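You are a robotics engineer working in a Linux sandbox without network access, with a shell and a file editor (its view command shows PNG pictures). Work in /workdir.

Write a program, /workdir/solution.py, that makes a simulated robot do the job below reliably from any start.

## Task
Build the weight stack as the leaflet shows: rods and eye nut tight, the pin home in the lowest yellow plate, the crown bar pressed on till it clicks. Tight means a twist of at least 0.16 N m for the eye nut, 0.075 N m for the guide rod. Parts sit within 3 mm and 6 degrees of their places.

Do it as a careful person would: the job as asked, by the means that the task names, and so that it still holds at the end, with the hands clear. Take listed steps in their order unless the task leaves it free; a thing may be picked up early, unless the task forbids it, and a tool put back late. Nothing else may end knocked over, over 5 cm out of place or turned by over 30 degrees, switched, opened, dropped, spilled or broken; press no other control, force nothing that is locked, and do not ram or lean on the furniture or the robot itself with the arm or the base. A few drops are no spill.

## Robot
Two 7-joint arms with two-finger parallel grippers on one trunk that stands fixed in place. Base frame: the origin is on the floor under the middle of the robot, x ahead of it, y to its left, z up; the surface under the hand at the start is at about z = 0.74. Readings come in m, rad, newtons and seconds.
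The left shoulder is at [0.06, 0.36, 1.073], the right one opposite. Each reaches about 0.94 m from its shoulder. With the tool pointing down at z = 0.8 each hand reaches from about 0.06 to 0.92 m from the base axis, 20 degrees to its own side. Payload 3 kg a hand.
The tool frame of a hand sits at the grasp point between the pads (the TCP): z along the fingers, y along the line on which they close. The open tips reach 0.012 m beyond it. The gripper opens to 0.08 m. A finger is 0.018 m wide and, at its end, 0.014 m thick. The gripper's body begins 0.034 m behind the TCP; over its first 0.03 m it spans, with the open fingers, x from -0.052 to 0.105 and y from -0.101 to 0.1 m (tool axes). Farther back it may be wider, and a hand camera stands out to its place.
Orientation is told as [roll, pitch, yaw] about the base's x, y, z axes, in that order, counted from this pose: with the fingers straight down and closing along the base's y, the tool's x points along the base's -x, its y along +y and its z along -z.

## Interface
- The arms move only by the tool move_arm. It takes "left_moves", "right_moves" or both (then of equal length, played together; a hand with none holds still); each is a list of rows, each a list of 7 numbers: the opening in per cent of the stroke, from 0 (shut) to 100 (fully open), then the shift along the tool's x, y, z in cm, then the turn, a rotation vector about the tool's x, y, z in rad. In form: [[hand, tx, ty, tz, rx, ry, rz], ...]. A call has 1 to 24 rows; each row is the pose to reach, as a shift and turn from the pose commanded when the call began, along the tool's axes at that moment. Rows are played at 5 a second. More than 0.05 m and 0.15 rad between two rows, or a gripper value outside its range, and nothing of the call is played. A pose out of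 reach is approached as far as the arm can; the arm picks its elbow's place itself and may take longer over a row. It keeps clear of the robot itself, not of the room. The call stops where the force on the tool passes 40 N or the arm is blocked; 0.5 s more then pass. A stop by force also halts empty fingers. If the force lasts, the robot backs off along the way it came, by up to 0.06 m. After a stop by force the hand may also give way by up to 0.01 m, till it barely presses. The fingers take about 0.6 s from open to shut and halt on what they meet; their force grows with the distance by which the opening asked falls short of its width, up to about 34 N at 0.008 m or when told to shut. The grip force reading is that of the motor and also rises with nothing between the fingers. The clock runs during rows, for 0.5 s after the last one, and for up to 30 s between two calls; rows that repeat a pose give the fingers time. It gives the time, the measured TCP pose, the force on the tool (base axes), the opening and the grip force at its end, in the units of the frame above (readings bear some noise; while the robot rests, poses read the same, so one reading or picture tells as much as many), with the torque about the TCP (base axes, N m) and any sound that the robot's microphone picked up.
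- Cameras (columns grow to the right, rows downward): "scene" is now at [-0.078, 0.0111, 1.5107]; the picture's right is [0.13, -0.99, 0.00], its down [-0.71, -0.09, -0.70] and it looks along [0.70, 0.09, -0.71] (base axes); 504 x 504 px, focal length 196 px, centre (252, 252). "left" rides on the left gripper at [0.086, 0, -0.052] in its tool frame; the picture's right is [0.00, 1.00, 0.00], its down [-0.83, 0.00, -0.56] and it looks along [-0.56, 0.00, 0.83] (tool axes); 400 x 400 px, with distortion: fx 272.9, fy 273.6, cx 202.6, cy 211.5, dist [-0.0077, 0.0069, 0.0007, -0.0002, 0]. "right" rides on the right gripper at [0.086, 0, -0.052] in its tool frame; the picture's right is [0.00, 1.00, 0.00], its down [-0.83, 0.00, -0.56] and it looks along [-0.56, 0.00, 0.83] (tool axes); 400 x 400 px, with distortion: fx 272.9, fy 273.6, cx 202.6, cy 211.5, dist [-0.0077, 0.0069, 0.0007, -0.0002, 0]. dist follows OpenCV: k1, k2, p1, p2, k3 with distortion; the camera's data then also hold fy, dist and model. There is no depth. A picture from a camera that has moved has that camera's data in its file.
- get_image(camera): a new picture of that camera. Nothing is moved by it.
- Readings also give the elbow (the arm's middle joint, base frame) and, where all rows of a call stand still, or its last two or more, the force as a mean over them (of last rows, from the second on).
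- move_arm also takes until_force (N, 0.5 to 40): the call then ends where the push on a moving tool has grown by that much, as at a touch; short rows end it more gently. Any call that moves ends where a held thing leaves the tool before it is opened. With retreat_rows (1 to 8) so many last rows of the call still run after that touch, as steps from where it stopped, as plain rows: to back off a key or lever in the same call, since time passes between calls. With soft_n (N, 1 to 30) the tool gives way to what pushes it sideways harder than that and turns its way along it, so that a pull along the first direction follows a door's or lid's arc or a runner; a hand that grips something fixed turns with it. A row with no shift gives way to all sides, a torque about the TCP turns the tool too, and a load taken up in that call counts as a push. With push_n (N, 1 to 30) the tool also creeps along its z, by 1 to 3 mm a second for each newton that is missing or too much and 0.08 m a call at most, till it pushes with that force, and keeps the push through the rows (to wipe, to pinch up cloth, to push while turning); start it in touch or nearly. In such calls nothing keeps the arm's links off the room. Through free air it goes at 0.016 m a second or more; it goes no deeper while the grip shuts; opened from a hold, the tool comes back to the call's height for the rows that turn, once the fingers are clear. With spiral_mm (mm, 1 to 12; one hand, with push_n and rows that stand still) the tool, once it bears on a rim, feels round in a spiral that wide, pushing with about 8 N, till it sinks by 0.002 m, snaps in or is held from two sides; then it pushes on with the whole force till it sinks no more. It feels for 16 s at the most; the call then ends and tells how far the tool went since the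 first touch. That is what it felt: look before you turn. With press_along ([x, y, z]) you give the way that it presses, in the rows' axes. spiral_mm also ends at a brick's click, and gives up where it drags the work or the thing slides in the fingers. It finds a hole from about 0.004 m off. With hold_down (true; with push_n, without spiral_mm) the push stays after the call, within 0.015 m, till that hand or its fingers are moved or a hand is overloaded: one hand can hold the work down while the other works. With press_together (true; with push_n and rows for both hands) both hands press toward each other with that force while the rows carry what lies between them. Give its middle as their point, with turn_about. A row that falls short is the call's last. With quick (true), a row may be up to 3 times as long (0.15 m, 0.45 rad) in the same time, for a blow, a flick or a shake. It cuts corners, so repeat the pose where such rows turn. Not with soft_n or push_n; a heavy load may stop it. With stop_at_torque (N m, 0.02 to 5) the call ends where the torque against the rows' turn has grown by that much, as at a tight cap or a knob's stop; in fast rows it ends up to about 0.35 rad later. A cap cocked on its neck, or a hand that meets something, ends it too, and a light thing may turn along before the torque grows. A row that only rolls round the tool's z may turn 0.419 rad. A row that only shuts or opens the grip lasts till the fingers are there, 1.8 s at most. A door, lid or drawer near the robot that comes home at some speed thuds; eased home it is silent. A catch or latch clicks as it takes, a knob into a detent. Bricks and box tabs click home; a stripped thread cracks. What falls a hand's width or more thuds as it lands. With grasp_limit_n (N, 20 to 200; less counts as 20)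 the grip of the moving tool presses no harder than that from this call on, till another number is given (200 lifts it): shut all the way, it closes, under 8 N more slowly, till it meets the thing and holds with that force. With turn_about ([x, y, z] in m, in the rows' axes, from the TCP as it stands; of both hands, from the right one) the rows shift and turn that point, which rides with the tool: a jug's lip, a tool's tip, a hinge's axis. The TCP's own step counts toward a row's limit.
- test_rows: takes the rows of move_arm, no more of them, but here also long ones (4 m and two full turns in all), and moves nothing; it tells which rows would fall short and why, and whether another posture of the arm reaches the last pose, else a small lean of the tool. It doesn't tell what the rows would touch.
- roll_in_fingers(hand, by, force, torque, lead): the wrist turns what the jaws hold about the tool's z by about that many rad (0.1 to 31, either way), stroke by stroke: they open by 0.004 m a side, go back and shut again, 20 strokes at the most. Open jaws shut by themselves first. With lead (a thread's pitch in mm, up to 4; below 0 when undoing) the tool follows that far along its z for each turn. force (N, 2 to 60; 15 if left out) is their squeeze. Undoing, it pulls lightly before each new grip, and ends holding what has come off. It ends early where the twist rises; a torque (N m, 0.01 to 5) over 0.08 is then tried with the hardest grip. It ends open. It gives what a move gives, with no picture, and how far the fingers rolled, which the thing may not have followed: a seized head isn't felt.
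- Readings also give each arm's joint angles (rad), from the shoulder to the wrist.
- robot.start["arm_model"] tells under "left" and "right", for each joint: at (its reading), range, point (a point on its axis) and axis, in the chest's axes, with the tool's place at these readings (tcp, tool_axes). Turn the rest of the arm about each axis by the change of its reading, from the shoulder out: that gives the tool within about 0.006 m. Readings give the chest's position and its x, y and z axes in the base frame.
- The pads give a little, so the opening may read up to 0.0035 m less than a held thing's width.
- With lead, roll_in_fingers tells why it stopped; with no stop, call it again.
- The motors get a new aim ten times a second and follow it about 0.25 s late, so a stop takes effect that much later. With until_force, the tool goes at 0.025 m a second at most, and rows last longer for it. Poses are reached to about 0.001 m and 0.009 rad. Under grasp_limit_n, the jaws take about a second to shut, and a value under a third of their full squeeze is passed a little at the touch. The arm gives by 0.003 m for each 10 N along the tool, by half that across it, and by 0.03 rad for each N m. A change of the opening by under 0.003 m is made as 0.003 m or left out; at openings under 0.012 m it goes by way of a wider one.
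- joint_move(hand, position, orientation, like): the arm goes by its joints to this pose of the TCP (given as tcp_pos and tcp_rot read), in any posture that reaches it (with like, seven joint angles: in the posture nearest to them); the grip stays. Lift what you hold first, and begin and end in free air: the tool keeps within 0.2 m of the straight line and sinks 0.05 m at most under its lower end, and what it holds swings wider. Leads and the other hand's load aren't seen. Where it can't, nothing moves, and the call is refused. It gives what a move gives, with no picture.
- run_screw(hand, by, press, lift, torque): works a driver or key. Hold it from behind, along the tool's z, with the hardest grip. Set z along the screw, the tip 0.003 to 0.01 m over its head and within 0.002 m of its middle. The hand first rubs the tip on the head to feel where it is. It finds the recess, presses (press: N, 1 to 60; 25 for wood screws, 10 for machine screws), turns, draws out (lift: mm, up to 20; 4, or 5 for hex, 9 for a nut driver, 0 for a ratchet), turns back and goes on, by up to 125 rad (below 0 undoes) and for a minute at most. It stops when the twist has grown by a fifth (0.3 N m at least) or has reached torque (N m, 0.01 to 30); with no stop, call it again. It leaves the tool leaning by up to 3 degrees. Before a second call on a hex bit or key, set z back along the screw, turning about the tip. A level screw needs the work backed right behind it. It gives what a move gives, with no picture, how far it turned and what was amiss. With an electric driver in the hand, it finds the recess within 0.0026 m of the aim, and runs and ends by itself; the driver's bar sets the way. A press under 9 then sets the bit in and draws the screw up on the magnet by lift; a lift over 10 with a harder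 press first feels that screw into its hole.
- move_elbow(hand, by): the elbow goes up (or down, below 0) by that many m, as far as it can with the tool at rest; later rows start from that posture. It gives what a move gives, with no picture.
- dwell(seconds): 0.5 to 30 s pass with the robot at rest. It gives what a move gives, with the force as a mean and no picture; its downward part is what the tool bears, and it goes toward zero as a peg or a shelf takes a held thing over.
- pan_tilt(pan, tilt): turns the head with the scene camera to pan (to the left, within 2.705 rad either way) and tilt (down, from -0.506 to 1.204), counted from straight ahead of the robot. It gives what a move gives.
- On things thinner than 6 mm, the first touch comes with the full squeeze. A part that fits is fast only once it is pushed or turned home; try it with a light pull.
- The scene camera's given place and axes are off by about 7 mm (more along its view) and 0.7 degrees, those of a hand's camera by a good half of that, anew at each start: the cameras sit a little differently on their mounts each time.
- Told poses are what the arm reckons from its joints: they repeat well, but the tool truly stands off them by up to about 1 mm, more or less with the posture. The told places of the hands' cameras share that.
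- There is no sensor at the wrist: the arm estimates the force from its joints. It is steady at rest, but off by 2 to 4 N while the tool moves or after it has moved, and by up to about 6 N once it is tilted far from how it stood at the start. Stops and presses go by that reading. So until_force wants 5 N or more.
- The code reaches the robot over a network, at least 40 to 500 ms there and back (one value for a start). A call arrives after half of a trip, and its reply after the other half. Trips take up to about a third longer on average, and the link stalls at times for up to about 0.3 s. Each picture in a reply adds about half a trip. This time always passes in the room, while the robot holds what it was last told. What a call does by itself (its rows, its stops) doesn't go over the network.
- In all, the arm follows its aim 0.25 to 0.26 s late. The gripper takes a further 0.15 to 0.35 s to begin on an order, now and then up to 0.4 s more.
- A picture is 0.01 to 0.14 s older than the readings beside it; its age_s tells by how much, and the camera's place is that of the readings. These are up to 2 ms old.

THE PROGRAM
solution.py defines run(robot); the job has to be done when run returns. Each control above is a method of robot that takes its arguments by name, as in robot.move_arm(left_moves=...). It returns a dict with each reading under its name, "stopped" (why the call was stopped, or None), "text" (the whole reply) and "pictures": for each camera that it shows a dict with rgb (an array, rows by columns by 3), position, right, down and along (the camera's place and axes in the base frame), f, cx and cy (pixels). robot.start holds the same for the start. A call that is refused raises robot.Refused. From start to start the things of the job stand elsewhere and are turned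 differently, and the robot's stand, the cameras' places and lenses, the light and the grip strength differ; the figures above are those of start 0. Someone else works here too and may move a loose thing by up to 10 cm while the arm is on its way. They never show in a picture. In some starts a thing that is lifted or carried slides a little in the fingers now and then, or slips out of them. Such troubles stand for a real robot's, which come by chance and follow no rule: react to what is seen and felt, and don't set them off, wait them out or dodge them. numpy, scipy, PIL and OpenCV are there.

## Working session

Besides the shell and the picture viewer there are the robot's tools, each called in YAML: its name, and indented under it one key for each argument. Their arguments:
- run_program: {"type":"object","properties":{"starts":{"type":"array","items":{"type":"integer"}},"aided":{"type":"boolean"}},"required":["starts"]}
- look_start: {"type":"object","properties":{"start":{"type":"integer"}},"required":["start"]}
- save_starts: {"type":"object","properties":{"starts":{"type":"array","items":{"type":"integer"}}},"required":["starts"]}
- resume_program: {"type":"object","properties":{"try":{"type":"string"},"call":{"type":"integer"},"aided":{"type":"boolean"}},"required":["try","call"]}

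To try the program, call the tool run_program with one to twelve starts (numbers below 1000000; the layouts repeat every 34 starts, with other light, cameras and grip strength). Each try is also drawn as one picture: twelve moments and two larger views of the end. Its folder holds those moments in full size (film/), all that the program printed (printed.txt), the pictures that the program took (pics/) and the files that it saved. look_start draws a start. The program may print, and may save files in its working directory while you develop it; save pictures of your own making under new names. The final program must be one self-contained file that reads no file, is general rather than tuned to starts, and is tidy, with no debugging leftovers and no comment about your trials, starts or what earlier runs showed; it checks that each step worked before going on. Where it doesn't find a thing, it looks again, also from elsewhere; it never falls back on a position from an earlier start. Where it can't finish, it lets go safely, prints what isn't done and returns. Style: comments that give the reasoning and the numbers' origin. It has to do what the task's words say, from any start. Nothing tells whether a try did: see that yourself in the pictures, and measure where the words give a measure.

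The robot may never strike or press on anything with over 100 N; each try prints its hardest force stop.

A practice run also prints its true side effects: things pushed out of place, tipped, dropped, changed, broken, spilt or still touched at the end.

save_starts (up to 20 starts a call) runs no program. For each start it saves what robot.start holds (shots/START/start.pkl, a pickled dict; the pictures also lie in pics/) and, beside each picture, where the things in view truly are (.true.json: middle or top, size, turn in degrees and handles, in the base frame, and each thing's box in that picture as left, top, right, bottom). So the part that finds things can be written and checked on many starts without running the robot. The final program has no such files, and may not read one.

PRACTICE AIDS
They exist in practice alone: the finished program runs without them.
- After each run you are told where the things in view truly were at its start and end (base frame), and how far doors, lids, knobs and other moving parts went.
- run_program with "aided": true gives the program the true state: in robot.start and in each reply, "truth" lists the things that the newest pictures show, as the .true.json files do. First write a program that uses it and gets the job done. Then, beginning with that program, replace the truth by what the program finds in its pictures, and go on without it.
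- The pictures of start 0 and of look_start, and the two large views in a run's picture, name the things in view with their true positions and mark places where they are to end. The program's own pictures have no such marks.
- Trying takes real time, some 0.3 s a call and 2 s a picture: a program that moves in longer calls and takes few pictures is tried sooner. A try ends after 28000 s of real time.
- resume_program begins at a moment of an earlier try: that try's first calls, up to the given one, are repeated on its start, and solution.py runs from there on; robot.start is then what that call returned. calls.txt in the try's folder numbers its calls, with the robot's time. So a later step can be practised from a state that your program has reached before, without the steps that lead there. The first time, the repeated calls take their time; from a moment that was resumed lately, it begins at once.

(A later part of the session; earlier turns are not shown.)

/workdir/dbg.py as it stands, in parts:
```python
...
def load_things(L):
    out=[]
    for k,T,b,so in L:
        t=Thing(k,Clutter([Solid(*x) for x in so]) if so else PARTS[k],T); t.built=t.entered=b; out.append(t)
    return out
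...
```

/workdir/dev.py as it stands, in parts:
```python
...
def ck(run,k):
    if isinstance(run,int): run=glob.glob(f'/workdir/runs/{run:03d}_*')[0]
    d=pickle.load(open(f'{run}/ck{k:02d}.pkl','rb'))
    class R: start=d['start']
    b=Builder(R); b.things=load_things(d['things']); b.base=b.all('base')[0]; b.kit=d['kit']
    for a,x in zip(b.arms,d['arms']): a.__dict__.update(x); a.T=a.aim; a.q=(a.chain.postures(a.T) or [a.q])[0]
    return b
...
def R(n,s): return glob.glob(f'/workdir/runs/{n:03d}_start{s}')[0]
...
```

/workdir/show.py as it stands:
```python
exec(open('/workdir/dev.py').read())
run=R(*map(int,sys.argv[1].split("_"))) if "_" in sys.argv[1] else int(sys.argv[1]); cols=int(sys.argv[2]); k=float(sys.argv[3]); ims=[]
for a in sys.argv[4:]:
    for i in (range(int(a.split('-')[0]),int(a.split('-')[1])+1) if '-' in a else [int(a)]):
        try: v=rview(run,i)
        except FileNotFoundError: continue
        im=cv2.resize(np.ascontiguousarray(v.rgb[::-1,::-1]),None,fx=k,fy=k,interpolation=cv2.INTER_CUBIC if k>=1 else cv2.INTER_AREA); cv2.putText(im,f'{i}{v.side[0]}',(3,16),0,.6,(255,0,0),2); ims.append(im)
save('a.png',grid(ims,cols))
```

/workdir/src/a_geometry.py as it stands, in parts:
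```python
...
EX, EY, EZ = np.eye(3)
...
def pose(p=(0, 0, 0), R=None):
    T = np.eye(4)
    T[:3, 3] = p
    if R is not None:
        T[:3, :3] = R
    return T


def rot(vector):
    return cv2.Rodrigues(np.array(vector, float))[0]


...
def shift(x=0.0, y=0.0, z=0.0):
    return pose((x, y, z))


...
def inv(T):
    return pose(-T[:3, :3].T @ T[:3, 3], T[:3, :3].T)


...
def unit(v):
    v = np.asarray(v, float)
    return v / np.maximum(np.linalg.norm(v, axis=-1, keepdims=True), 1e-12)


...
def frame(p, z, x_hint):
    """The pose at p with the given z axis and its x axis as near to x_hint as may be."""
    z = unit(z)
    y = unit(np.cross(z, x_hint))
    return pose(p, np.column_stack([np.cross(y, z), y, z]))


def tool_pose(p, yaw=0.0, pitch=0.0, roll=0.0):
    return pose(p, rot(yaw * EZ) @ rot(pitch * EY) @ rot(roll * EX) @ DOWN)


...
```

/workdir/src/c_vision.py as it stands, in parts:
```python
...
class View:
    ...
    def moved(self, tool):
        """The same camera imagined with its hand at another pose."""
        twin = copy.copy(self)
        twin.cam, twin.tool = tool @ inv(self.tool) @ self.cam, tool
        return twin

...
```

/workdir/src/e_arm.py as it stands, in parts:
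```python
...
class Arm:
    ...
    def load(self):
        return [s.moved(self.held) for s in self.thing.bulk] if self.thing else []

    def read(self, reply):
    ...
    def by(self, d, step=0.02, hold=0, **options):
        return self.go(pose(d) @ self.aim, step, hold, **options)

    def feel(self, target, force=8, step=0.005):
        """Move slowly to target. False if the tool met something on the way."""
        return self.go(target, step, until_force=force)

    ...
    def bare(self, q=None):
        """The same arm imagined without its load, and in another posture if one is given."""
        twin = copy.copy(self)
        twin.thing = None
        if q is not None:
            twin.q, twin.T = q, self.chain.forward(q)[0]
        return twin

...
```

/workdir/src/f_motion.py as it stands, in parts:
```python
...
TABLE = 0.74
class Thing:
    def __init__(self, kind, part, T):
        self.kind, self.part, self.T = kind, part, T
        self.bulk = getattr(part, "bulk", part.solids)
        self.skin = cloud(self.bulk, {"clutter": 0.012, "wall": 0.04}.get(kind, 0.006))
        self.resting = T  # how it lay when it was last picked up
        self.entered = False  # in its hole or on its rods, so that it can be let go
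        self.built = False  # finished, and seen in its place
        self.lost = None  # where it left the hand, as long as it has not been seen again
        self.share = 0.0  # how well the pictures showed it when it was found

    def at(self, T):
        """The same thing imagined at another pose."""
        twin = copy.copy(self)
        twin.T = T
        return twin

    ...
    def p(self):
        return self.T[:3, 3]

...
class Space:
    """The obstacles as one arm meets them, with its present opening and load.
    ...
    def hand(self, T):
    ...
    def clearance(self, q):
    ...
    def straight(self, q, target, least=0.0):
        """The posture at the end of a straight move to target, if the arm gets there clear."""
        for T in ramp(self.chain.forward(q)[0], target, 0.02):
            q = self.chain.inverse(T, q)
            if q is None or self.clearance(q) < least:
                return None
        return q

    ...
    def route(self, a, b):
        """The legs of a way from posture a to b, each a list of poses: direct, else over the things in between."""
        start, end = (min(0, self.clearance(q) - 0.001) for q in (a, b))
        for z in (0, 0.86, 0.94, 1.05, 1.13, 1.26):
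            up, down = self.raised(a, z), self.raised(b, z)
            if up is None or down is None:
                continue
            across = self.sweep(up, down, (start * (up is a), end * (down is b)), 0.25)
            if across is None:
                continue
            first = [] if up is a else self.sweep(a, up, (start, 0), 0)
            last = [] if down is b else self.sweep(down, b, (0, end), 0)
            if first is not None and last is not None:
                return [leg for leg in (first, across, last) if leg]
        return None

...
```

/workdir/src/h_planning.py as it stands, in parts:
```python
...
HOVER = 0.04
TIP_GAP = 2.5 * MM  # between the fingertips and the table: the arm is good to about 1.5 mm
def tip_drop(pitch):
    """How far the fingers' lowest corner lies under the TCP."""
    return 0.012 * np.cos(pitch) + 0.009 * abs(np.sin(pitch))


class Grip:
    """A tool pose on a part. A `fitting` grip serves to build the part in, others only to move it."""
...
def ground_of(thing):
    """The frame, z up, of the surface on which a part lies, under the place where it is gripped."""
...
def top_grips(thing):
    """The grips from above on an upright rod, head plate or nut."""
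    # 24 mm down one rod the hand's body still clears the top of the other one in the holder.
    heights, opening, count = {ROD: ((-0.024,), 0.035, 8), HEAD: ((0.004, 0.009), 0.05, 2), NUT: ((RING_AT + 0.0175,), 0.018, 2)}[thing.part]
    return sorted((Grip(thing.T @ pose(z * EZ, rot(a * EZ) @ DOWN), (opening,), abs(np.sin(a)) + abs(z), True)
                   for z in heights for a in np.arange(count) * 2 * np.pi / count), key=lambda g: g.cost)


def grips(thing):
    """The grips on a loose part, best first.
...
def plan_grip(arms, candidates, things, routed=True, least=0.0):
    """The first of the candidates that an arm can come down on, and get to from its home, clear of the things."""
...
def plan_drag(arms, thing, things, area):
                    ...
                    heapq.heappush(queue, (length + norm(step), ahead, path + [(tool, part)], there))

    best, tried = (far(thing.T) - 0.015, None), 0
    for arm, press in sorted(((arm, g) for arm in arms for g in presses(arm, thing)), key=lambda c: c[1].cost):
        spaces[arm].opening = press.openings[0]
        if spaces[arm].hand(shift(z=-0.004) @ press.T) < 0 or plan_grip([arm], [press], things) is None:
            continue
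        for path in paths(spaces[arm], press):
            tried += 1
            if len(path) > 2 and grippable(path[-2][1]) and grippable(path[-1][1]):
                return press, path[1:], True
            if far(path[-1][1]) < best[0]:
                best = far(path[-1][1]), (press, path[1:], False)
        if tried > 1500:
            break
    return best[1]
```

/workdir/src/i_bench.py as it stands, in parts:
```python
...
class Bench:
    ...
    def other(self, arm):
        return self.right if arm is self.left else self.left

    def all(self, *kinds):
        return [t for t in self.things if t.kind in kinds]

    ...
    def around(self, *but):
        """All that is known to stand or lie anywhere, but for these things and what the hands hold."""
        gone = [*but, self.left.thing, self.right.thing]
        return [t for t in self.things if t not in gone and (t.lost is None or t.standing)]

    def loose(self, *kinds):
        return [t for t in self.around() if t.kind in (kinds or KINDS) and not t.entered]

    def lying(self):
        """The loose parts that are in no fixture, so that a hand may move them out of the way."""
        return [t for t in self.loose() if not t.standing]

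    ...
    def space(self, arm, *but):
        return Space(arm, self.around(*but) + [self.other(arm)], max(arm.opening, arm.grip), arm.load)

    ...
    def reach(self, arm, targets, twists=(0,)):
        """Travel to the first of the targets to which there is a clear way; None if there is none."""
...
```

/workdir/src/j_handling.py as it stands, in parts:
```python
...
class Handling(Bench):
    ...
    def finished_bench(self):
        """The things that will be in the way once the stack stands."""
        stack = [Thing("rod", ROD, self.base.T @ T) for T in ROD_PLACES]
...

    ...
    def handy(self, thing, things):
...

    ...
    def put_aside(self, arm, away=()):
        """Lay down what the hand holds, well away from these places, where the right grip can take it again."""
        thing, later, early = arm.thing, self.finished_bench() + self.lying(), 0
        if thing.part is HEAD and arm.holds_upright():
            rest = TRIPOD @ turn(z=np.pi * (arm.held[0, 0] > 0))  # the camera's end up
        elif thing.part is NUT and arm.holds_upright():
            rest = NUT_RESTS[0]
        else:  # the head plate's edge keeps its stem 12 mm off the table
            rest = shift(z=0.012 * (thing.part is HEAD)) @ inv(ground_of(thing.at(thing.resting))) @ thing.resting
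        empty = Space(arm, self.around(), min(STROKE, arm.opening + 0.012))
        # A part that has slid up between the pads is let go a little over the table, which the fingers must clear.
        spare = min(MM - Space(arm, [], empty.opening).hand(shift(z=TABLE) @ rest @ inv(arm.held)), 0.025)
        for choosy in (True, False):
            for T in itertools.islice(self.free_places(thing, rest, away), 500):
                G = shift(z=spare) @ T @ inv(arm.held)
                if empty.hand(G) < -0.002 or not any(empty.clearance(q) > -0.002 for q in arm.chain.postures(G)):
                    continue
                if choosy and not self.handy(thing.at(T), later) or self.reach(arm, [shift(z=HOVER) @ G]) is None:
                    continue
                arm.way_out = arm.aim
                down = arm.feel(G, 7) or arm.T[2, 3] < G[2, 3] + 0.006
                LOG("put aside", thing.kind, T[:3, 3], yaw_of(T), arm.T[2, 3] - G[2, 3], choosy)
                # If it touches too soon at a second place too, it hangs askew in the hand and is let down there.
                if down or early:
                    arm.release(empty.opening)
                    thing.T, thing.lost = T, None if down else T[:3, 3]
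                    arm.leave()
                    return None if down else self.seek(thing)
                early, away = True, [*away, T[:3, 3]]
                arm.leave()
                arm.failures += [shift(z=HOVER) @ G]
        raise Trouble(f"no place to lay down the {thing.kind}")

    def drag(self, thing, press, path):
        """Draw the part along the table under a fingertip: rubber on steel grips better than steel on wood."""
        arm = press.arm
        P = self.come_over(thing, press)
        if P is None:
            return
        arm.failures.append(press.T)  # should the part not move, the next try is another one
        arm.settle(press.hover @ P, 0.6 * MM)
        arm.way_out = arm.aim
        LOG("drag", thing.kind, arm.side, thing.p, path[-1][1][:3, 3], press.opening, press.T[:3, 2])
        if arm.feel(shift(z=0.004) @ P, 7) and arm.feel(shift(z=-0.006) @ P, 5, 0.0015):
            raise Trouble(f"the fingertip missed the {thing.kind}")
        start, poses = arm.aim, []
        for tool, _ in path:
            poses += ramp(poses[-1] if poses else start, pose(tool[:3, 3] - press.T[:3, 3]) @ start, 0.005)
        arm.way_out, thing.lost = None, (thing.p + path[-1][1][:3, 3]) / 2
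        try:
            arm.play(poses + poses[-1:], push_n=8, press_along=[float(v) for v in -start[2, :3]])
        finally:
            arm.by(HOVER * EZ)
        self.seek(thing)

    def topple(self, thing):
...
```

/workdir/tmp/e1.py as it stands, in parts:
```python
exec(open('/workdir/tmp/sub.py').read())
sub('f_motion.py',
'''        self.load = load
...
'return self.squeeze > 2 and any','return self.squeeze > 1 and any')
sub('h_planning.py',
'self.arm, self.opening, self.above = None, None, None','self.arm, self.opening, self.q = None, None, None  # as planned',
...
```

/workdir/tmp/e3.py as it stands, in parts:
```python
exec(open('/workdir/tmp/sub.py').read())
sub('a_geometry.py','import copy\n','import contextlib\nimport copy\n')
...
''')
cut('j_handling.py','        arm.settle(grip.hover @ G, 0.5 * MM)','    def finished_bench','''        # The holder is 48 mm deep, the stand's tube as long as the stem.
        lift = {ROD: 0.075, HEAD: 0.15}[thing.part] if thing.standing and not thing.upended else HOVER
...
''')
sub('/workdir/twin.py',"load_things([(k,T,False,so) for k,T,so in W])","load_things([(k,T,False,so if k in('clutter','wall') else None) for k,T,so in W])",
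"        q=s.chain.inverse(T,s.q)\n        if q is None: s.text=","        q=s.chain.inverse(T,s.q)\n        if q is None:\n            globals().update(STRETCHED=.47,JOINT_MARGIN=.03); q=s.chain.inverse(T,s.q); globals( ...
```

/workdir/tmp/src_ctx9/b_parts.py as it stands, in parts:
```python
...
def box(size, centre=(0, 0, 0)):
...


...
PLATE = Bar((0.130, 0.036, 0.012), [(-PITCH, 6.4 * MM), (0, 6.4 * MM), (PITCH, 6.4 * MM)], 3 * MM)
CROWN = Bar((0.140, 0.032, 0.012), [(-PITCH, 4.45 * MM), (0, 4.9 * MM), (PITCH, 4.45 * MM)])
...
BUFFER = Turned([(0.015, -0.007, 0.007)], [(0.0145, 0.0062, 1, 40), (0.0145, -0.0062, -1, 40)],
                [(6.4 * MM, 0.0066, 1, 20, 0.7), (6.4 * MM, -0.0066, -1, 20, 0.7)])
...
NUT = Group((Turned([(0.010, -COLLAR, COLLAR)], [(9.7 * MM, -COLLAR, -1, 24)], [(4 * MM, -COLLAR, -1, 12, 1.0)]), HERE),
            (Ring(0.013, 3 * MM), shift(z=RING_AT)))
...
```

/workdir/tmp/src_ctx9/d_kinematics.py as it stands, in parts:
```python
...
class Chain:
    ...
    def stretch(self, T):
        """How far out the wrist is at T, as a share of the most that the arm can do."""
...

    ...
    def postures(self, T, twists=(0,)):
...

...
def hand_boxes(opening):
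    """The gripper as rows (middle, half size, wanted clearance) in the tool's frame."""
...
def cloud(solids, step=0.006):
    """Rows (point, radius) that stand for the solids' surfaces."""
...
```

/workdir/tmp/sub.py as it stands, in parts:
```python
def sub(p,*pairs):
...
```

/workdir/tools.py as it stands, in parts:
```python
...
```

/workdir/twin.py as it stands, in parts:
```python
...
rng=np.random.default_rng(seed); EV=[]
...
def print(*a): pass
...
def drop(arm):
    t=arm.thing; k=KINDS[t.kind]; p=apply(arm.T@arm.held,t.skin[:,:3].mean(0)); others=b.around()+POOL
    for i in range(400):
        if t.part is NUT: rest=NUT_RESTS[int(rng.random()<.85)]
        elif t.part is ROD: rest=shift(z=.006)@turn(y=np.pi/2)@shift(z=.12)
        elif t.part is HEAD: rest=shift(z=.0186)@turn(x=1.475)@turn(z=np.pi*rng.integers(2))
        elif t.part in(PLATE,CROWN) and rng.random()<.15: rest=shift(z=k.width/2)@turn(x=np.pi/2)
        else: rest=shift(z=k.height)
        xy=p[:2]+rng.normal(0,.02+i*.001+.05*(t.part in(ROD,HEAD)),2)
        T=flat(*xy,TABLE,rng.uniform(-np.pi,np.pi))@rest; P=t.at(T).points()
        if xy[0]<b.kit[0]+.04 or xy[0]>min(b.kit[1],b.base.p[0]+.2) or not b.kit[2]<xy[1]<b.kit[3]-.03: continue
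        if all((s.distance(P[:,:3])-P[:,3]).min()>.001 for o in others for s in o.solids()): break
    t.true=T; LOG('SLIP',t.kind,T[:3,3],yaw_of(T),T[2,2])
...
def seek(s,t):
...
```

```bash
cd /workdir; cat > tmp/p11.py <<'E'
exec(open('/workdir/dev.py').read())
b=ck(R(39,11),20)
for a in b.arms: a.q=a.home_posture; a.T=a.aim=a.home; a.opening=a.grip=.08
t=b.loose('buffer')[0]; t.T=frame((0.79,-0.158,0.754),unit(np.array([0,1,.012])),EX); print(t.upended,t.top)
thing=t
across = unit(thing.T[:3, 2] * (1, 1, 0))
points = thing.points()[:, :3]
top = points[points[:, 2] > thing.top - 0.008].mean(0); print(top)
for way, pitch, yaw in itertools.product((across, -across), (0, 0.3), np.arange(4) * np.pi / 2):
    G = tool_pose(top + 0.008 * EZ - 0.04 * way, np.arctan2(way[1], way[0]) + yaw, pitch)
    push = plan_grip(b.arms, [Grip(G, (0.0,), 0, False)], b.around())
    sp=Space(b.right,b.around(),0.)
    bad=[(u.kind,u.p.round(2).tolist()) for u in b.around() if Space(b.right,[u],0.).hand(G)<0]
    print(way.round(1),pitch,round(yaw,1),push is not None,round(b.right.chain.stretch(G),2),round(sp.hand(G),3),bad, push and Space(push.arm, b.around(thing), 0.0).straight(push.q, pose(0.055 * way) @ G) is not None)
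E
python3 tmp/p11.py; python3 show.py 39_11 4 1 194 195 196 197; sed -n 1,60p src/g_finding.py
```

```text
True 0.7687916451752483
[ 0.79   -0.1581  0.765 ]
[0. 1. 0.] 0 0.0 False 0.94 -0.01 [('clutter', [0.96, -0.02, 0.74])] None
[0. 1. 0.] 0 1.6 False 0.94 -0.012 [('clutter', [0.96, -0.02, 0.74])] None
[0. 1. 0.] 0 3.1 False 0.94 -0.01 [('clutter', [0.96, -0.02, 0.74])] None
[0. 1. 0.] 0 4.7 True 0.94 0.001 [] True
[0. 1. 0.] 0.3 0.0 False 0.96 -0.01 [('clutter', [0.96, -0.02, 0.74])] None
[0. 1. 0.] 0.3 1.6 True 0.86 0.001 [] False
[0. 1. 0.] 0.3 3.1 False 0.92 -0.01 [('clutter', [0.96, -0.02, 0.74])] None
[0. 1. 0.] 0.3 4.7 False 1.01 0.001 [] None
[-0. -1. -0.] 0 0.0 False 0.96 -0.01 [('clutter', [0.96, -0.02, 0.74])] None
[-0. -1. -0.] 0 1.6 False 0.96 0.001 [] None
[-0. -1. -0.] 0 3.1 False 0.96 -0.01 [('clutter', [0.96, -0.02, 0.74])] None
[-0. -1. -0.] 0 4.7 False 0.96 -0.012 [('clutter', [0.96, -0.02, 0.74])] None
[-0. -1. -0.] 0.3 0.0 False 0.94 -0.01 [('clutter', [0.96, -0.02, 0.74])] None
[-0. -1. -0.] 0.3 1.6 False 1.04 0.001 [] None
[-0. -1. -0.] 0.3 3.1 False 0.99 -0.01 [('clutter', [0.96, -0.02, 0.74])] None
[-0. -1. -0.] 0.3 4.7 False 0.89 0.001 [] None
# ----------------------------------------------------------------------------------------------
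# Finding things: colour classes on a map seen from above, then the edge fit
# ----------------------------------------------------------------------------------------------
OTHER, RED, YELLOW, GREEN, BLUE, DARK, PALE, GREY = range(8)
CELL = 0.003
AREA = (0.18, 1.11, -0.72, 0.81)  # x and y limits of the map: all that the arms can reach


def tones(rgb):
    """Log red over green, log blue over green, and log brightness: light shifts only the last."""
    log = np.log(rgb + 8)
    return np.stack([log[..., 0] - log[..., 1], log[..., 2] - log[..., 1], log.mean(-1)], -1)


def wood_tint(views):
    """The table's tint in one camera: the commonest warm tint in its pictures."""
    tints = np.vstack([tones(v.img[::4, ::4]).reshape(-1, 3)[:, :2] for v in views])
    tint = np.array([0.11, -0.19])
    for width in (0.12, 0.08, 0.05, 0.04):
        tint = np.median(tints[np.linalg.norm(tints - tint, axis=1) < width], axis=0)
    return tint


def rise(x, a, b):
    return np.clip((x - a) / (b - a), 0, 1)


def classes(view):
    """How far each pixel belongs to each class, 0 to 1.

    Against the wood, which keeps its tint within 0.05 in sun and shade, grey parts lie at
    (-0.11, 0.2), red at (0.75, 0.1), yellow at (0.05, -0.75) and green at (-0.6, -0.3).
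    """
    if view.classes is None:
        t = tones(view.img)
        u, v, light = t[..., 0] - view.wood[0], t[..., 1] - view.wood[1], t[..., 2]
        odd = rise(np.hypot(u, v), 0.07, 0.13)
        odd[(view.img[..., 0] > 245) & (np.abs(u) < 0.2) & (np.abs(v) < 0.11)] = 0  # wood in full sun
        wood = cv2.resize(np.dstack([(1 - odd) * light, 1 - odd]), (50, 50), interpolation=cv2.INTER_AREA)
        wood = cv2.GaussianBlur(wood, (0, 0), 3) + 0.02 * wood.mean((0, 1)) + 1e-6
        light = light - cv2.resize(wood[..., 0] / wood[..., 1], light.shape[::-1])
        plain = rise(np.hypot(u + 0.08, v - 0.15), 0.32, 0.22)
        dark = plain * rise(light, -0.35, -0.7)
        maps = [np.maximum(odd, rise(light, -0.6, -0.9)),
                rise(u, 0.2, 0.4) * rise(v, -0.2, -0.05),
                rise(v, -0.2, -0.4) * rise(np.abs(u), 0.3, 0.2),
                rise(u, -0.2, -0.35) * rise(v, 0.05, -0.08),
                rise(v, 0.4, 0.6) * rise(v + u, 0.05, 0.2),
                dark, plain * odd * rise(light, -0.15, 0.1), plain * np.maximum(odd, dark)]
        view.classes = np.dstack(maps).astype(np.float32)
    return view.classes


def shadow_of(view, solids):
    """Where the solids are in the picture, with a margin."""
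    mask = np.zeros(view.rgb.shape[:2], np.uint8)
    for solid in solids:
        corners = apply(solid.T, CORNERS * (solid.half + 2 * MM))
        if ((corners - view.eye) @ view.cam[:3, 2]).min() > 0.005:
            cv2.fillConvexPoly(mask, cv2.convexHull(view.project(corners).astype(np.int32)), 1)
```

View /workdir/tmp/a.png

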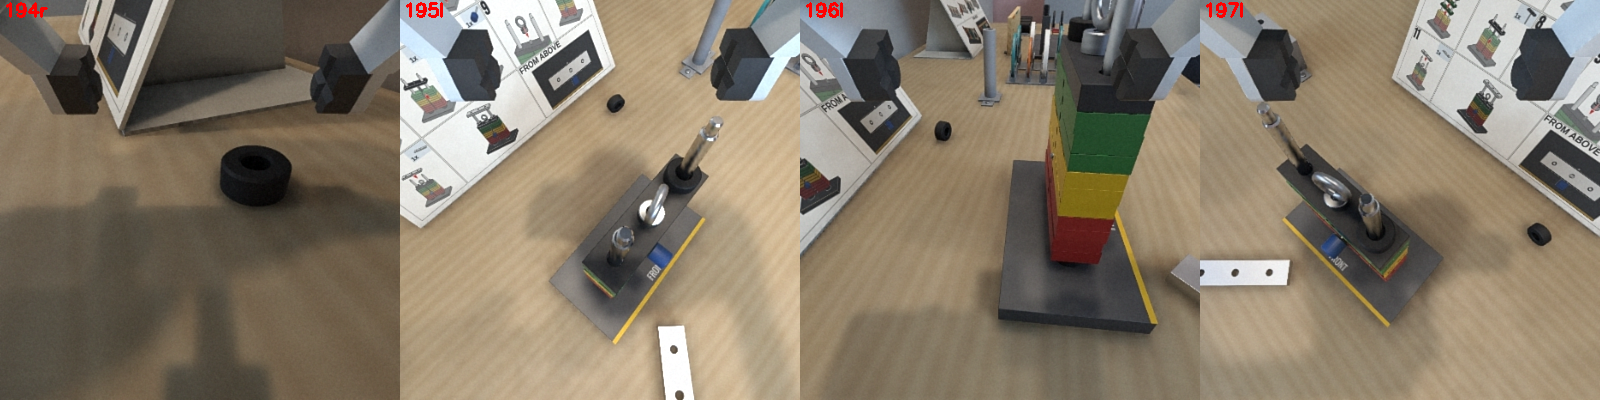

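```bash
cd /workdir; python3 - <<'E'
exec(open('tmp/sub.py').read())
# A: the hand must be able to rise at the end of a drag
sub('h_planning.py',"""            tried += 1
            if len(path) > 2""","""            tried += 1
            if any(spaces[arm].hand(shift(z=z) @ path[-1][0]) < 0 for z in (HOVER / 2, HOVER)):
                continue  # the hand could not rise from there
            if len(path) > 2""")
sub('j_handling.py',"""        finally:
            arm.by(HOVER * EZ)
        self.seek(thing)""","""        finally:
            arm.by(0.012 * EZ)
            arm.feel(shift(z=HOVER - 0.012) @ arm.aim, 10)
        self.seek(thing)""")
sub('f_motion.py',"""        start, end = (min(0, self.clearance(q) - 0.001) for q in (a, b))
""","""        # The ends may be a little tight. With more leeway than 9 mm, a way could lead right through a thin part.
        start, end = (np.clip(self.clearance(q) - 0.001, TABLE - self.floor - 0.009, 0) for q in (a, b))
""")
# C: more ways to topple
sub('j_handling.py',"""        for way, pitch, yaw in itertools.product((across, -across), (0, 0.3), np.arange(4) * np.pi / 2):
            G =""","""        ways = [rot(a * EZ) @ across * s for a in (0, 0.45, -0.45) for s in (1, -1)]
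        for way, pitch, yaw in itertools.product(ways, (0, 0.3, 0.55), np.array([0, 2, 4, 6, 1, 3, 5, 7]) * np.pi / 4):
            G =""")
# B: never the same place twice, and a place where the nut may lie twisted
sub('j_handling.py',"""        thing, later, early = arm.thing, self.finished_bench() + self.lying(), 0
""","""        thing, later, early = arm.thing, self.finished_bench() + self.lying(), False
        away, thing.laid = [*away, *thing.laid], thing.laid[:]  # a place that has not served is not tried again
        twists = (0, 0.55, -0.55) if thing.part is NUT else (0,)  # the closing jaws may have twisted it
""",
"""                if choosy and not self.handy(thing.at(T), later) or self.reach(arm, [shift(z=HOVER) @ G]) is None:
                    continue
""","""                if choosy and not all(self.handy(thing.at(pose(T[:3, 3], rot(a * EZ) @ T[:3, :3])), later) for a in twists):
                    continue
                if self.reach(arm, [shift(z=HOVER) @ G]) is None:
                    continue
""",
"""                    thing.T, thing.lost = T, None if down else T[:3, 3]
""","""                    thing.T, thing.lost = T, None if down else T[:3, 3]
                    thing.laid.append(thing.p)
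""",
"""        away, thing.laid = [*away, *thing.laid], thing.laid[:]  #""","""        away = [*away, *thing.laid]  #""")
sub('f_motion.py',"""        self.entered = False  # in its hole""","""        self.laid = []  # where it has been laid aside
        self.entered = False  # in its hole""")
sub('/workdir/twin.py',"""        elif t.part in(PLATE,CROWN) and rng.random()<.15:""","""        elif t.part in(PLATE,CROWN,BUFFER) and rng.random()<.15+.2*(t.part is BUFFER):""")
E
for w in 37_16 37_18 38_10 38_21 38_31 w17 w12; do echo == $w; grep -A14 -m1 -e "SLIP head" -e "SLIP rod" tmp/tw/${w}_1.txt | cut -c1-150; done; grep -h HIT tmp/tw/*_1.txt | cut -c1-160
```

```text
== 37_16
  [6] SLIP rod [0.624 0.049 0.746] -1.863 0.000
  [6] TROUBLE rod left the tool
  [7] pass left rod
  [22] put aside green [ 0.405 -0.15   0.746] -0.000 0.000 True
  [25] put aside yellow [ 0.48  -0.3    0.746] 3.142 0.000 True
  [26] SLIP yellow [ 0.513 -0.192  0.746] 1.008 1.000
  [26] TROUBLE yellow left the tool
  [29] put aside green [0.63  0.55  0.746] 1.571 0.000 True
  [30] SLIP green [0.634 0.448 0.746] -1.613 1.000
  [30] TROUBLE green left the tool
  [31] put aside green [0.58  0.45  0.746] 0.785 0.000 True
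  [31] SLIP green [0.587 0.326 0.746] -0.324 1.000
  [31] TROUBLE green left the tool
  [33] SLIP head [ 0.717 -0.383  0.759] 2.524 0.096
  [33] TROUBLE head left the tool
== 37_18
  [34] SLIP head [ 0.591 -0.201  0.759] -2.134 0.096
  [34] TROUBLE head left the tool
  [35] put aside head [ 0.555 -0.232  0.758] 3.142 0.000 True
  [36] pass right head
  [39] TROUBLE head no room to pass the head over
  [40] put aside head [ 0.553 -0.177  0.758] -0.785 0.000 True
  [41] pass left head
  [44] TROUBLE head no room to pass the head over
  [45] put aside head [ 0.587 -0.175  0.758] -1.571 0.000 True
  [45] pass right head
  [49] TROUBLE head no room to pass the head over
  [49] put aside head [ 0.612 -0.175  0.758] -1.571 0.000 True
  [50] pass right head
  [50] SLIP head [ 0.503 -0.238  0.759] -2.311 0.096
  [50] TROUBLE head left the tool
== 38_10
  [6] SLIP rod [0.607 0.217 0.746] 2.081 0.000
  [6] TROUBLE rod left the tool
  [8] pass left rod
  [8] SLIP rod [0.46  0.324 0.746] -1.528 0.000
  [8] TROUBLE rod left the tool
  [9] pass left rod
  [9] SLIP rod [0.559 0.417 0.746] -0.497 0.000
  [9] TROUBLE rod left the tool
  [10] pass left rod
  [16] put aside red [0.58  0.4   0.746] 0.785 0.000 True
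  [18] put aside red [0.58  0.375 0.746] -0.000 0.000 True
  [18] SLIP red [0.567 0.365 0.746] 0.482 1.000
  [18] TROUBLE red left the tool
  [23] drag yellow right [ 0.539 -0.311  0.746] [ 0.494 -0.311  0.746] 0.000 [ 0.  0. -1.]
  [28] put aside green [ 0.455 -0.1    0.746] 1.571 0.000 True
== 38_21
  [36] SLIP head [ 0.609 -0.378  0.759] 2.965 0.096
  [36] TROUBLE head left the tool
  [38] pass right head
  [41] TROUBLE head no room to pass the head over
  [42] put aside head [ 0.563 -0.343  0.758] -0.000 0.000 True
  [42] pass right head
  [42] SLIP head [ 0.547 -0.353  0.759] 2.913 0.096
  [42] TROUBLE head left the tool
  [43] pass right head
  [47] TROUBLE head no room to pass the head over
  [47] put aside head [ 0.561 -0.397  0.758] 0.785 0.000 True
  [48] pass right head
  [51] TROUBLE head no room to pass the head over
  [52] put aside head [ 0.563 -0.368  0.758] 3.142 0.000 True
  [52] pass right head
== 38_31
  [11] SLIP rod [0.862 0.183 0.746] 0.060 0.000
  [11] TROUBLE rod left the tool
  [13] pass left rod
  [16] SLIP buffer [0.531 0.075 0.747] -1.938 1.000
  [16] TROUBLE buffer left the tool
  [19] SLIP red [0.557 0.181 0.746] 1.382 1.000
  [19] TROUBLE red left the tool
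  [31] put aside head [ 0.663 -0.275  0.802] 2.356 0.000 True
  [41] drag green right [ 0.921 -0.357  0.746] [ 0.876 -0.387  0.746] 0.080 [ 0.381  0.21  -0.9  ]
  [44] drag green right [ 0.876 -0.387  0.746] [ 0.874 -0.328  0.746] 0.000 [ 0.149 -0.005 -0.989]
  [45] put aside green [ 0.713 -0.2    0.746] -1.571 0.000 True
  [47] SLIP head [ 0.614 -0.206  0.759] -1.096 0.096
  [47] TROUBLE head left the tool
  [48] pass right head
  [52] TROUBLE head no room to pass the head over
== w17
  [4] SLIP rod [0.698 0.128 0.746] -1.938 0.000
  [4] TROUBLE rod left the tool
  [5] pass left rod
  [8] SLIP buffer [0.47  0.067 0.747] 2.366 1.000
  [8] TROUBLE buffer left the tool
  [12] SLIP red [ 0.534 -0.122  0.746] -1.789 1.000
  [12] TROUBLE red left the tool
  [23] put aside yellow [ 0.455 -0.3    0.746] 3.142 0.000 True
  [25] SLIP green [0.498 0.244 0.746] -1.812 1.000
  [25] TROUBLE green left the tool
  [26] SLIP green [0.64  0.264 0.746] 1.202 1.000
  [26] TROUBLE green left the tool
  [28] SLIP head [ 0.619 -0.243  0.759] 2.134 0.096
  [28] TROUBLE head left the tool
  [29] pass right head
== w12
  [7] SLIP rod [0.792 0.126 0.746] -1.400 0.000
  [7] TROUBLE rod left the tool
  [9] resurvey
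  [10] resurvey
RESULT w12 seed 1: FAIL step 1 Hopeless('no rod can be reached') cpu 10 {'calls': 112, 'looks': 38, 'rows': 1056}
  [29] HIT right -0.013 [ 0.868 -0.158  0.85 ] follow<reach<look_at<look_round<seek
```

```bash
cd /workdir; grep -c "pass .* head" tmp/tw/*_1.txt | grep -v ":0"; cat > tmp/ph.py <<'E'
exec(open('/workdir/dev.py').read())
import collections
w=sys.argv[1]
b=ck(R(*map(int,w.split('_'))),1); d=pickle.load(open(f'tmp/fail_{w}_1.pkl','rb'))
b.things=load_things(d['things']); b.base=b.all('base')[0]; b.kit=d['kit']
for a in b.arms: a.q=a.home_posture; a.T=a.aim=a.home; a.opening=a.grip=.08
head=b.all('head')[0]; print(b.base.p, head.p)
gs=[g for g in grips(head) if g.fitting]
for g in gs:
  for arm in b.arms:
    arm.thing=head; arm.held=inv(g.T)@head.T; arm.opening=arm.grip=.012
    helper=b.other(arm); space=b.space(arm); C=collections.Counter(); ok=[]
    for back, y, z, yaw in itertools.product((0.12, 0.2), (0, -0.1, 0.1), (1.0, 0.93), np.arange(16) * np.pi / 8):
        G = pose((b.base.p[0] - back, arm.sign * y, z), rot(yaw * EZ) @ arm.held[:3, :3].T)
        if space.hand(G)<0: C['hand']+=1; continue
        qs=arm.chain.postures(G, (0, 1.5, -1.5))
        if not qs: C['ik']+=1; continue
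        for q in qs:
            if q[5]<.35: C['wrist']+=1; continue
            if space.clearance(q)<0: C['clear']+=1; continue
            there=head.at(G@arm.held)
            grip=plan_grip([helper], top_grips(there), b.around() + [arm.bare(q), there], least=-0.004)
            if not grip:
                g2=plan_grip([helper], top_grips(there), b.around() + [arm.bare(q), there],False, least=-0.004)
                C['helper route' if g2 else 'helper']+=1; continue
            if not space.route(arm.q,q): C['route']+=1; continue
            ok.append((back,y,z,round(yaw,1)))
    print(arm.side,arm.held[:3,3].round(3),arm.held[2,:3].round(2),dict(C),len(ok),ok[:4])
    arm.thing=None; arm.opening=arm.grip=.08
E
python3 tmp/ph.py 38_21 & python3 tmp/ph.py 37_18 > tmp/o2.txt; wait; cat tmp/o2.txt
```

```text
tmp/tw/37_18_1.txt:17
tmp/tw/38_21_1.txt:16
tmp/tw/38_31_1.txt:17
tmp/tw/w17_1.txt:9
[0.6598 0.01   0.7491] [ 0.5106 -0.4522  0.758 ]
left [-0.034  0.     0.001] [-0.   -0.96 -0.3 ] {'helper': 140, 'ik': 93, 'hand': 22, 'clear': 24} 0 []
right [-0.034  0.     0.001] [-0.   -0.96 -0.3 ] {'ik': 96, 'helper': 135, 'hand': 22, 'clear': 22} 0 []
left [-0.038 -0.    -0.001] [-0.   -0.96 -0.3 ] {'helper': 140, 'ik': 93, 'hand': 22, 'clear': 24} 0 []
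right [-0.038 -0.    -0.001] [-0.   -0.96 -0.3 ] {'ik': 96, 'helper': 135, 'hand': 22, 'clear': 22} 0 []
left [-0.033  0.     0.005] [-0.   -0.99 -0.15] {'helper': 96, 'ik': 95, 'hand': 34, 'clear': 30} 0 []
right [-0.033  0.     0.005] [-0.   -0.99 -0.15] {'ik': 94, 'helper': 97, 'hand': 34, 'clear': 30} 0 []
left [-0.038 -0.     0.004] [-0.   -0.99 -0.15] {'helper': 96, 'ik': 95, 'hand': 34, 'clear': 30} 0 []
right [-0.038 -0.     0.004] [-0.   -0.99 -0.15] {'ik': 94, 'helper': 97, 'hand': 34, 'clear': 30} 0 []
left [-0.035  0.     0.004] [-0.   -0.96 -0.3 ] {'helper': 140, 'ik': 93, 'hand': 22, 'clear': 24} 0 []
right [-0.035  0.     0.004] [-0.   -0.96 -0.3 ] {'ik': 96, 'helper': 135, 'hand': 22, 'clear': 22} 0 []
left [-0.039 -0.     0.002] [-0.   -0.96 -0.3 ] {'helper': 140, 'ik': 93, 'hand': 22, 'clear': 24} 0 []
right [-0.039 -0.     0.002] [-0.   -0.96 -0.3 ] {'ik': 96, 'helper': 135, 'hand': 22, 'clear': 22} 0 []
left [-0.034  0.     0.008] [-0.   -0.99 -0.15] {'helper': 96, 'ik': 95, 'hand': 34, 'clear': 30} 0 []
right [-0.034  0.     0.008] [-0.   -0.99 -0.15] {'ik': 94, 'helper': 97, 'hand': 34, 'clear': 30} 0 []
left [-0.038 -0.     0.007] [-0.   -0.99 -0.15] {'helper': 96, 'ik': 95, 'hand': 34, 'clear': 30} 0 []
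right [-0.038 -0.     0.007] [-0.   -0.99 -0.15] {'ik': 94, 'helper': 97, 'hand': 34, 'clear': 30} 0 []
[0.5593 0.1599 0.7493] [ 0.4776 -0.2474  0.758 ]
left [-0.034  0.     0.001] [-0.    0.96 -0.3 ] {'ik': 85, 'helper': 190, 'hand': 11, 'clear': 20} 0 []
right [-0.034  0.     0.001] [-0.    0.96 -0.3 ] {'helper': 199, 'ik': 81, 'hand': 11, 'clear': 21} 0 []
left [-0.038  0.    -0.001] [-0.    0.96 -0.3 ] {'ik': 85, 'helper': 190, 'hand': 11, 'clear': 20} 0 []
right [-0.038  0.    -0.001] [-0.    0.96 -0.3 ] {'helper': 199, 'ik': 81, 'hand': 11, 'clear': 21} 0 []
left [-0.033  0.     0.005] [-0.    0.99 -0.15] {'ik': 91, 'helper': 137, 'hand': 17, 'clear': 28} 0 []
right [-0.033  0.     0.005] [-0.    0.99 -0.15] {'helper': 151, 'hand': 17, 'clear': 26, 'ik': 85} 0 []
left [-0.038  0.     0.004] [-0.    0.99 -0.15] {'ik': 91, 'helper': 137, 'hand': 17, 'clear': 28} 0 []
right [-0.038  0.     0.004] [-0.    0.99 -0.15] {'helper': 151, 'hand': 17, 'clear': 26, 'ik': 85} 0 []
left [-0.035  0.     0.004] [-0.    0.96 -0.3 ] {'ik': 85, 'helper': 190, 'hand': 11, 'clear': 20} 0 []
right [-0.035  0.     0.004] [-0.    0.96 -0.3 ] {'helper': 199, 'ik': 81, 'hand': 11, 'clear': 21} 0 []
left [-0.039  0.     0.002] [-0.    0.96 -0.3 ] {'ik': 85, 'helper': 190, 'hand': 11, 'clear': 20} 0 []
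right [-0.039  0.     0.002] [-0.    0.96 -0.3 ] {'helper': 199, 'ik': 81, 'hand': 11, 'clear': 21} 0 []
left [-0.034  0.     0.008] [-0.    0.99 -0.15] {'ik': 91, 'helper': 137, 'hand': 17, 'clear': 28} 0 []
right [-0.034  0.     0.008] [-0.    0.99 -0.15] {'helper': 151, 'hand': 17, 'clear': 26, 'ik': 85} 0 []
left [-0.038  0.     0.007] [-0.    0.99 -0.15] {'ik': 91, 'helper': 137, 'hand': 17, 'clear': 28} 0 []
right [-0.038  0.     0.007] [-0.    0.99 -0.15] {'helper': 151, 'hand': 17, 'clear': 26, 'ik': 85} 0 []
```

```bash
cd /workdir; sed -n 1,85p src/a_geometry.py | grep -n "def tool_pose" -A6; cat > tmp/ph.py <<'E'
exec(open('/workdir/dev.py').read())
import collections
w=sys.argv[1]
b=ck(R(*map(int,w.split('_'))),1); d=pickle.load(open(f'tmp/fail_{w}_1.pkl','rb'))
b.things=load_things(d['things']); b.base=b.all('base')[0]; b.kit=d['kit']
for a in b.arms: a.q=a.home_posture; a.T=a.aim=a.home; a.opening=a.grip=.08
head=b.all('head')[0]; print(b.base.p, head.p, head.T[2,:3])
ground=ground_of(head)
for a,pitch,x in itertools.product((0,np.pi),(-.45,-.33,-.15,0,.15,.3,.45,.6),(0,-.01,-.02)):
    T=ground@tool_pose((x,0,TIP_GAP+tip_drop(pitch)),a,pitch)
    pick=Space(b.left,[head],.024).hand(T)
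    arm=b.right; helper=b.left; held=inv(T)@head.T
    G=pose((.5,0,1.),held[:3,:3].T); there=head.at(G@held)
    arm.opening=.012
    class H:
        def points(s): return cloud([box(2 * q[3:6], q[:3]).moved(G) for q in hand_boxes(.012)],.006)
    r=[round(Space(helper,[H()],.05).hand(g.T),4) for g in top_grips(there)]
    r2=[round(Space(helper,[there],.05).hand(g.T),4) for g in top_grips(there)]
    print(round(a,1),pitch,x,'pick',round(pick,4),r,r2[:1],held[:3,3].round(3))
E
python3 tmp/ph.py 38_21
```

```text
79:def tool_pose(p, yaw=0.0, pitch=0.0, roll=0.0):
80-    return pose(p, rot(yaw * EZ) @ rot(pitch * EY) @ rot(roll * EX) @ DOWN)
81-
82-
83-def nudge(T, d):
84-    """T moved by d[:3] and turned by d[3:], both in its own axes."""
85-    return T @ pose(d[:3], rot(d[3:]))
[0.6598 0.01   0.7491] [ 0.5106 -0.4522  0.758 ] [0. 1. 0.]
0 -0.45 0 pick -0.0091 [0.001, 0.001, 0.001, 0.001] [0.001] [-0.024  0.     0.024]
0 -0.45 -0.01 pick -0.0048 [0.001, 0.001, 0.001, 0.001] [0.001] [-0.033  0.     0.028]
0 -0.45 -0.02 pick -0.0004 [0.001, 0.001, 0.001, 0.001] [0.001] [-0.042  0.     0.033]
0 -0.33 0 pick 0.001 [0.001, 0.001, 0.001, 0.001] [0.001] [-0.027  0.     0.021]
0 -0.33 -0.01 pick 0.001 [0.001, 0.001, 0.001, 0.001] [0.001] [-0.036  0.     0.024]
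0 -0.33 -0.02 pick 0.001 [0.001, 0.001, 0.001, 0.001] [0.001] [-0.046  0.     0.027]
0 -0.15 0 pick 0.001 [0.001, 0.001, 0.001, 0.001] [0.001] [-0.03   0.     0.014]
0 -0.15 -0.01 pick 0.001 [0.001, 0.001, 0.001, 0.001] [0.001] [-0.04   0.     0.016]
0 -0.15 -0.02 pick 0.001 [0.001, 0.001, 0.001, 0.001] [0.001] [-0.05   0.     0.017]
0 0 0 pick 0.001 [-0.0025, -0.0025, -0.0025, -0.0025] [0.001] [-0.032  0.     0.008]
0 0 -0.01 pick 0.001 [0.001, 0.001, 0.001, 0.001] [0.001] [-0.042  0.     0.008]
0 0 -0.02 pick 0.001 [0.001, 0.001, 0.001, 0.001] [0.001] [-0.052  0.     0.008]
0 0.15 0 pick 0.001 [-0.0095, -0.0095, -0.0095, -0.0095] [0.001] [-0.033  0.     0.005]
0 0.15 -0.01 pick 0.001 [-0.0048, -0.0048, -0.0007, -0.0007] [0.001] [-0.043  0.     0.003]
0 0.15 -0.02 pick 0.001 [0.001, 0.001, 0.001, 0.001] [0.001] [-0.053  0.     0.002]
0 0.3 0 pick 0.001 [-0.0101, -0.0101, -0.0119, -0.0119] [0.001] [-0.034  0.     0.001]
0 0.3 -0.01 pick 0.001 [-0.0112, -0.0112, -0.0062, -0.0062] [0.001] [-0.043  0.    -0.002]
0 0.3 -0.02 pick 0.001 [-0.0046, -0.0046, -0.0047, -0.0047] [0.001] [-0.053  0.    -0.005]
0 0.45 0 pick 0.001 [-0.0172, -0.0172, -0.0122, -0.0122] [0.001] [-0.034  0.    -0.004]
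0 0.45 -0.01 pick 0.001 [-0.0101, -0.0101, -0.0105, -0.0105] [0.001] [-0.043  0.    -0.008]
0 0.45 -0.02 pick 0.001 [-0.0104, -0.0104, -0.0077, -0.0077] [0.001] [-0.052  0.    -0.013]
0 0.6 0 pick 0.0006 [-0.0235, -0.0235, -0.0188, -0.0188] [0.001] [-0.033  0.    -0.009]
0 0.6 -0.01 pick -0.0007 [-0.015, -0.015, -0.0133, -0.0133] [0.001] [-0.041  0.    -0.014]
0 0.6 -0.02 pick -0.0007 [-0.0094, -0.0094, -0.0116, -0.0116] [0.001] [-0.049  0.    -0.02 ]
3.1 -0.45 0 pick 0.001 [-0.035, -0.035, -0.035, -0.035] [0.001] [ 0.034  0.    -0.004]
3.1 -0.45 -0.01 pick 0.001 [-0.035, -0.035, -0.035, -0.035] [0.001] [ 0.043  0.    -0.008]
3.1 -0.45 -0.02 pick 0.001 [-0.035, -0.035, -0.035, -0.035] [0.001] [ 0.052  0.    -0.013]
3.1 -0.33 0 pick 0.001 [-0.035, -0.035, -0.035, -0.035] [0.001] [ 0.034  0.    -0.   ]
3.1 -0.33 -0.01 pick 0.001 [-0.035, -0.035, -0.035, -0.035] [0.001] [ 0.043  0.    -0.003]
3.1 -0.33 -0.02 pick 0.001 [-0.035, -0.035, -0.0333, -0.0333] [0.001] [ 0.053  0.    -0.007]
3.1 -0.15 0 pick 0.001 [-0.035, -0.035, -0.035, -0.035] [0.001] [0.033 0.    0.005]
3.1 -0.15 -0.01 pick 0.001 [-0.035, -0.035, -0.035, -0.035] [0.001] [0.043 0.    0.003]
3.1 -0.15 -0.02 pick 0.001 [-0.0304, -0.0304, -0.0254, -0.0254] [0.001] [0.053 0.    0.002]
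3.1 0 0 pick 0.001 [-0.035, -0.035, -0.035, -0.035] [0.001] [0.032 0.    0.008]
3.1 0 -0.01 pick 0.001 [-0.031, -0.031, -0.026, -0.026] [0.001] [0.042 0.    0.008]
3.1 0 -0.02 pick 0.001 [-0.021, -0.021, -0.016, -0.016] [0.001] [0.052 0.    0.008]
3.1 0.15 0 pick 0.001 [-0.0347, -0.0347, -0.0297, -0.0297] [0.001] [0.03  0.    0.014]
3.1 0.15 -0.01 pick 0.001 [-0.0247, -0.0247, -0.0197, -0.0197] [0.001] [0.04  0.    0.016]
3.1 0.15 -0.02 pick 0.001 [-0.0147, -0.0147, -0.0097, -0.0097] [0.001] [0.05  0.    0.017]
3.1 0.3 0 pick 0.001 [-0.0263, -0.0263, -0.0213, -0.0213] [0.001] [0.027 0.    0.02 ]
3.1 0.3 -0.01 pick 0.001 [-0.0163, -0.0163, -0.0113, -0.0113] [0.001] [0.037 0.    0.023]
3.1 0.3 -0.02 pick 0.001 [-0.0063, -0.0063, -0.0013, -0.0013] [0.001] [0.047 0.    0.026]
3.1 0.45 0 pick 0.001 [-0.0158, -0.0158, -0.0108, -0.0108] [0.001] [0.024 0.    0.024]
3.1 0.45 -0.01 pick 0.001 [-0.0058, -0.0058, -0.0008, -0.0008] [0.001] [0.033 0.    0.028]
3.1 0.45 -0.02 pick 0.001 [0.001, 0.001, 0.001, 0.001] [0.001] [0.042 0.    0.033]
3.1 0.6 0 pick 0.001 [-0.0035, -0.0035, 0.001, 0.001] [0.001] [0.02  0.    0.028]
3.1 0.6 -0.01 pick 0.001 [0.001, 0.001, 0.001, 0.001] [0.001] [0.028 0.    0.033]
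3.1 0.6 -0.02 pick 0.001 [0.001, 0.001, 0.001, 0.001] [0.001] [0.036 0.    0.039]
```

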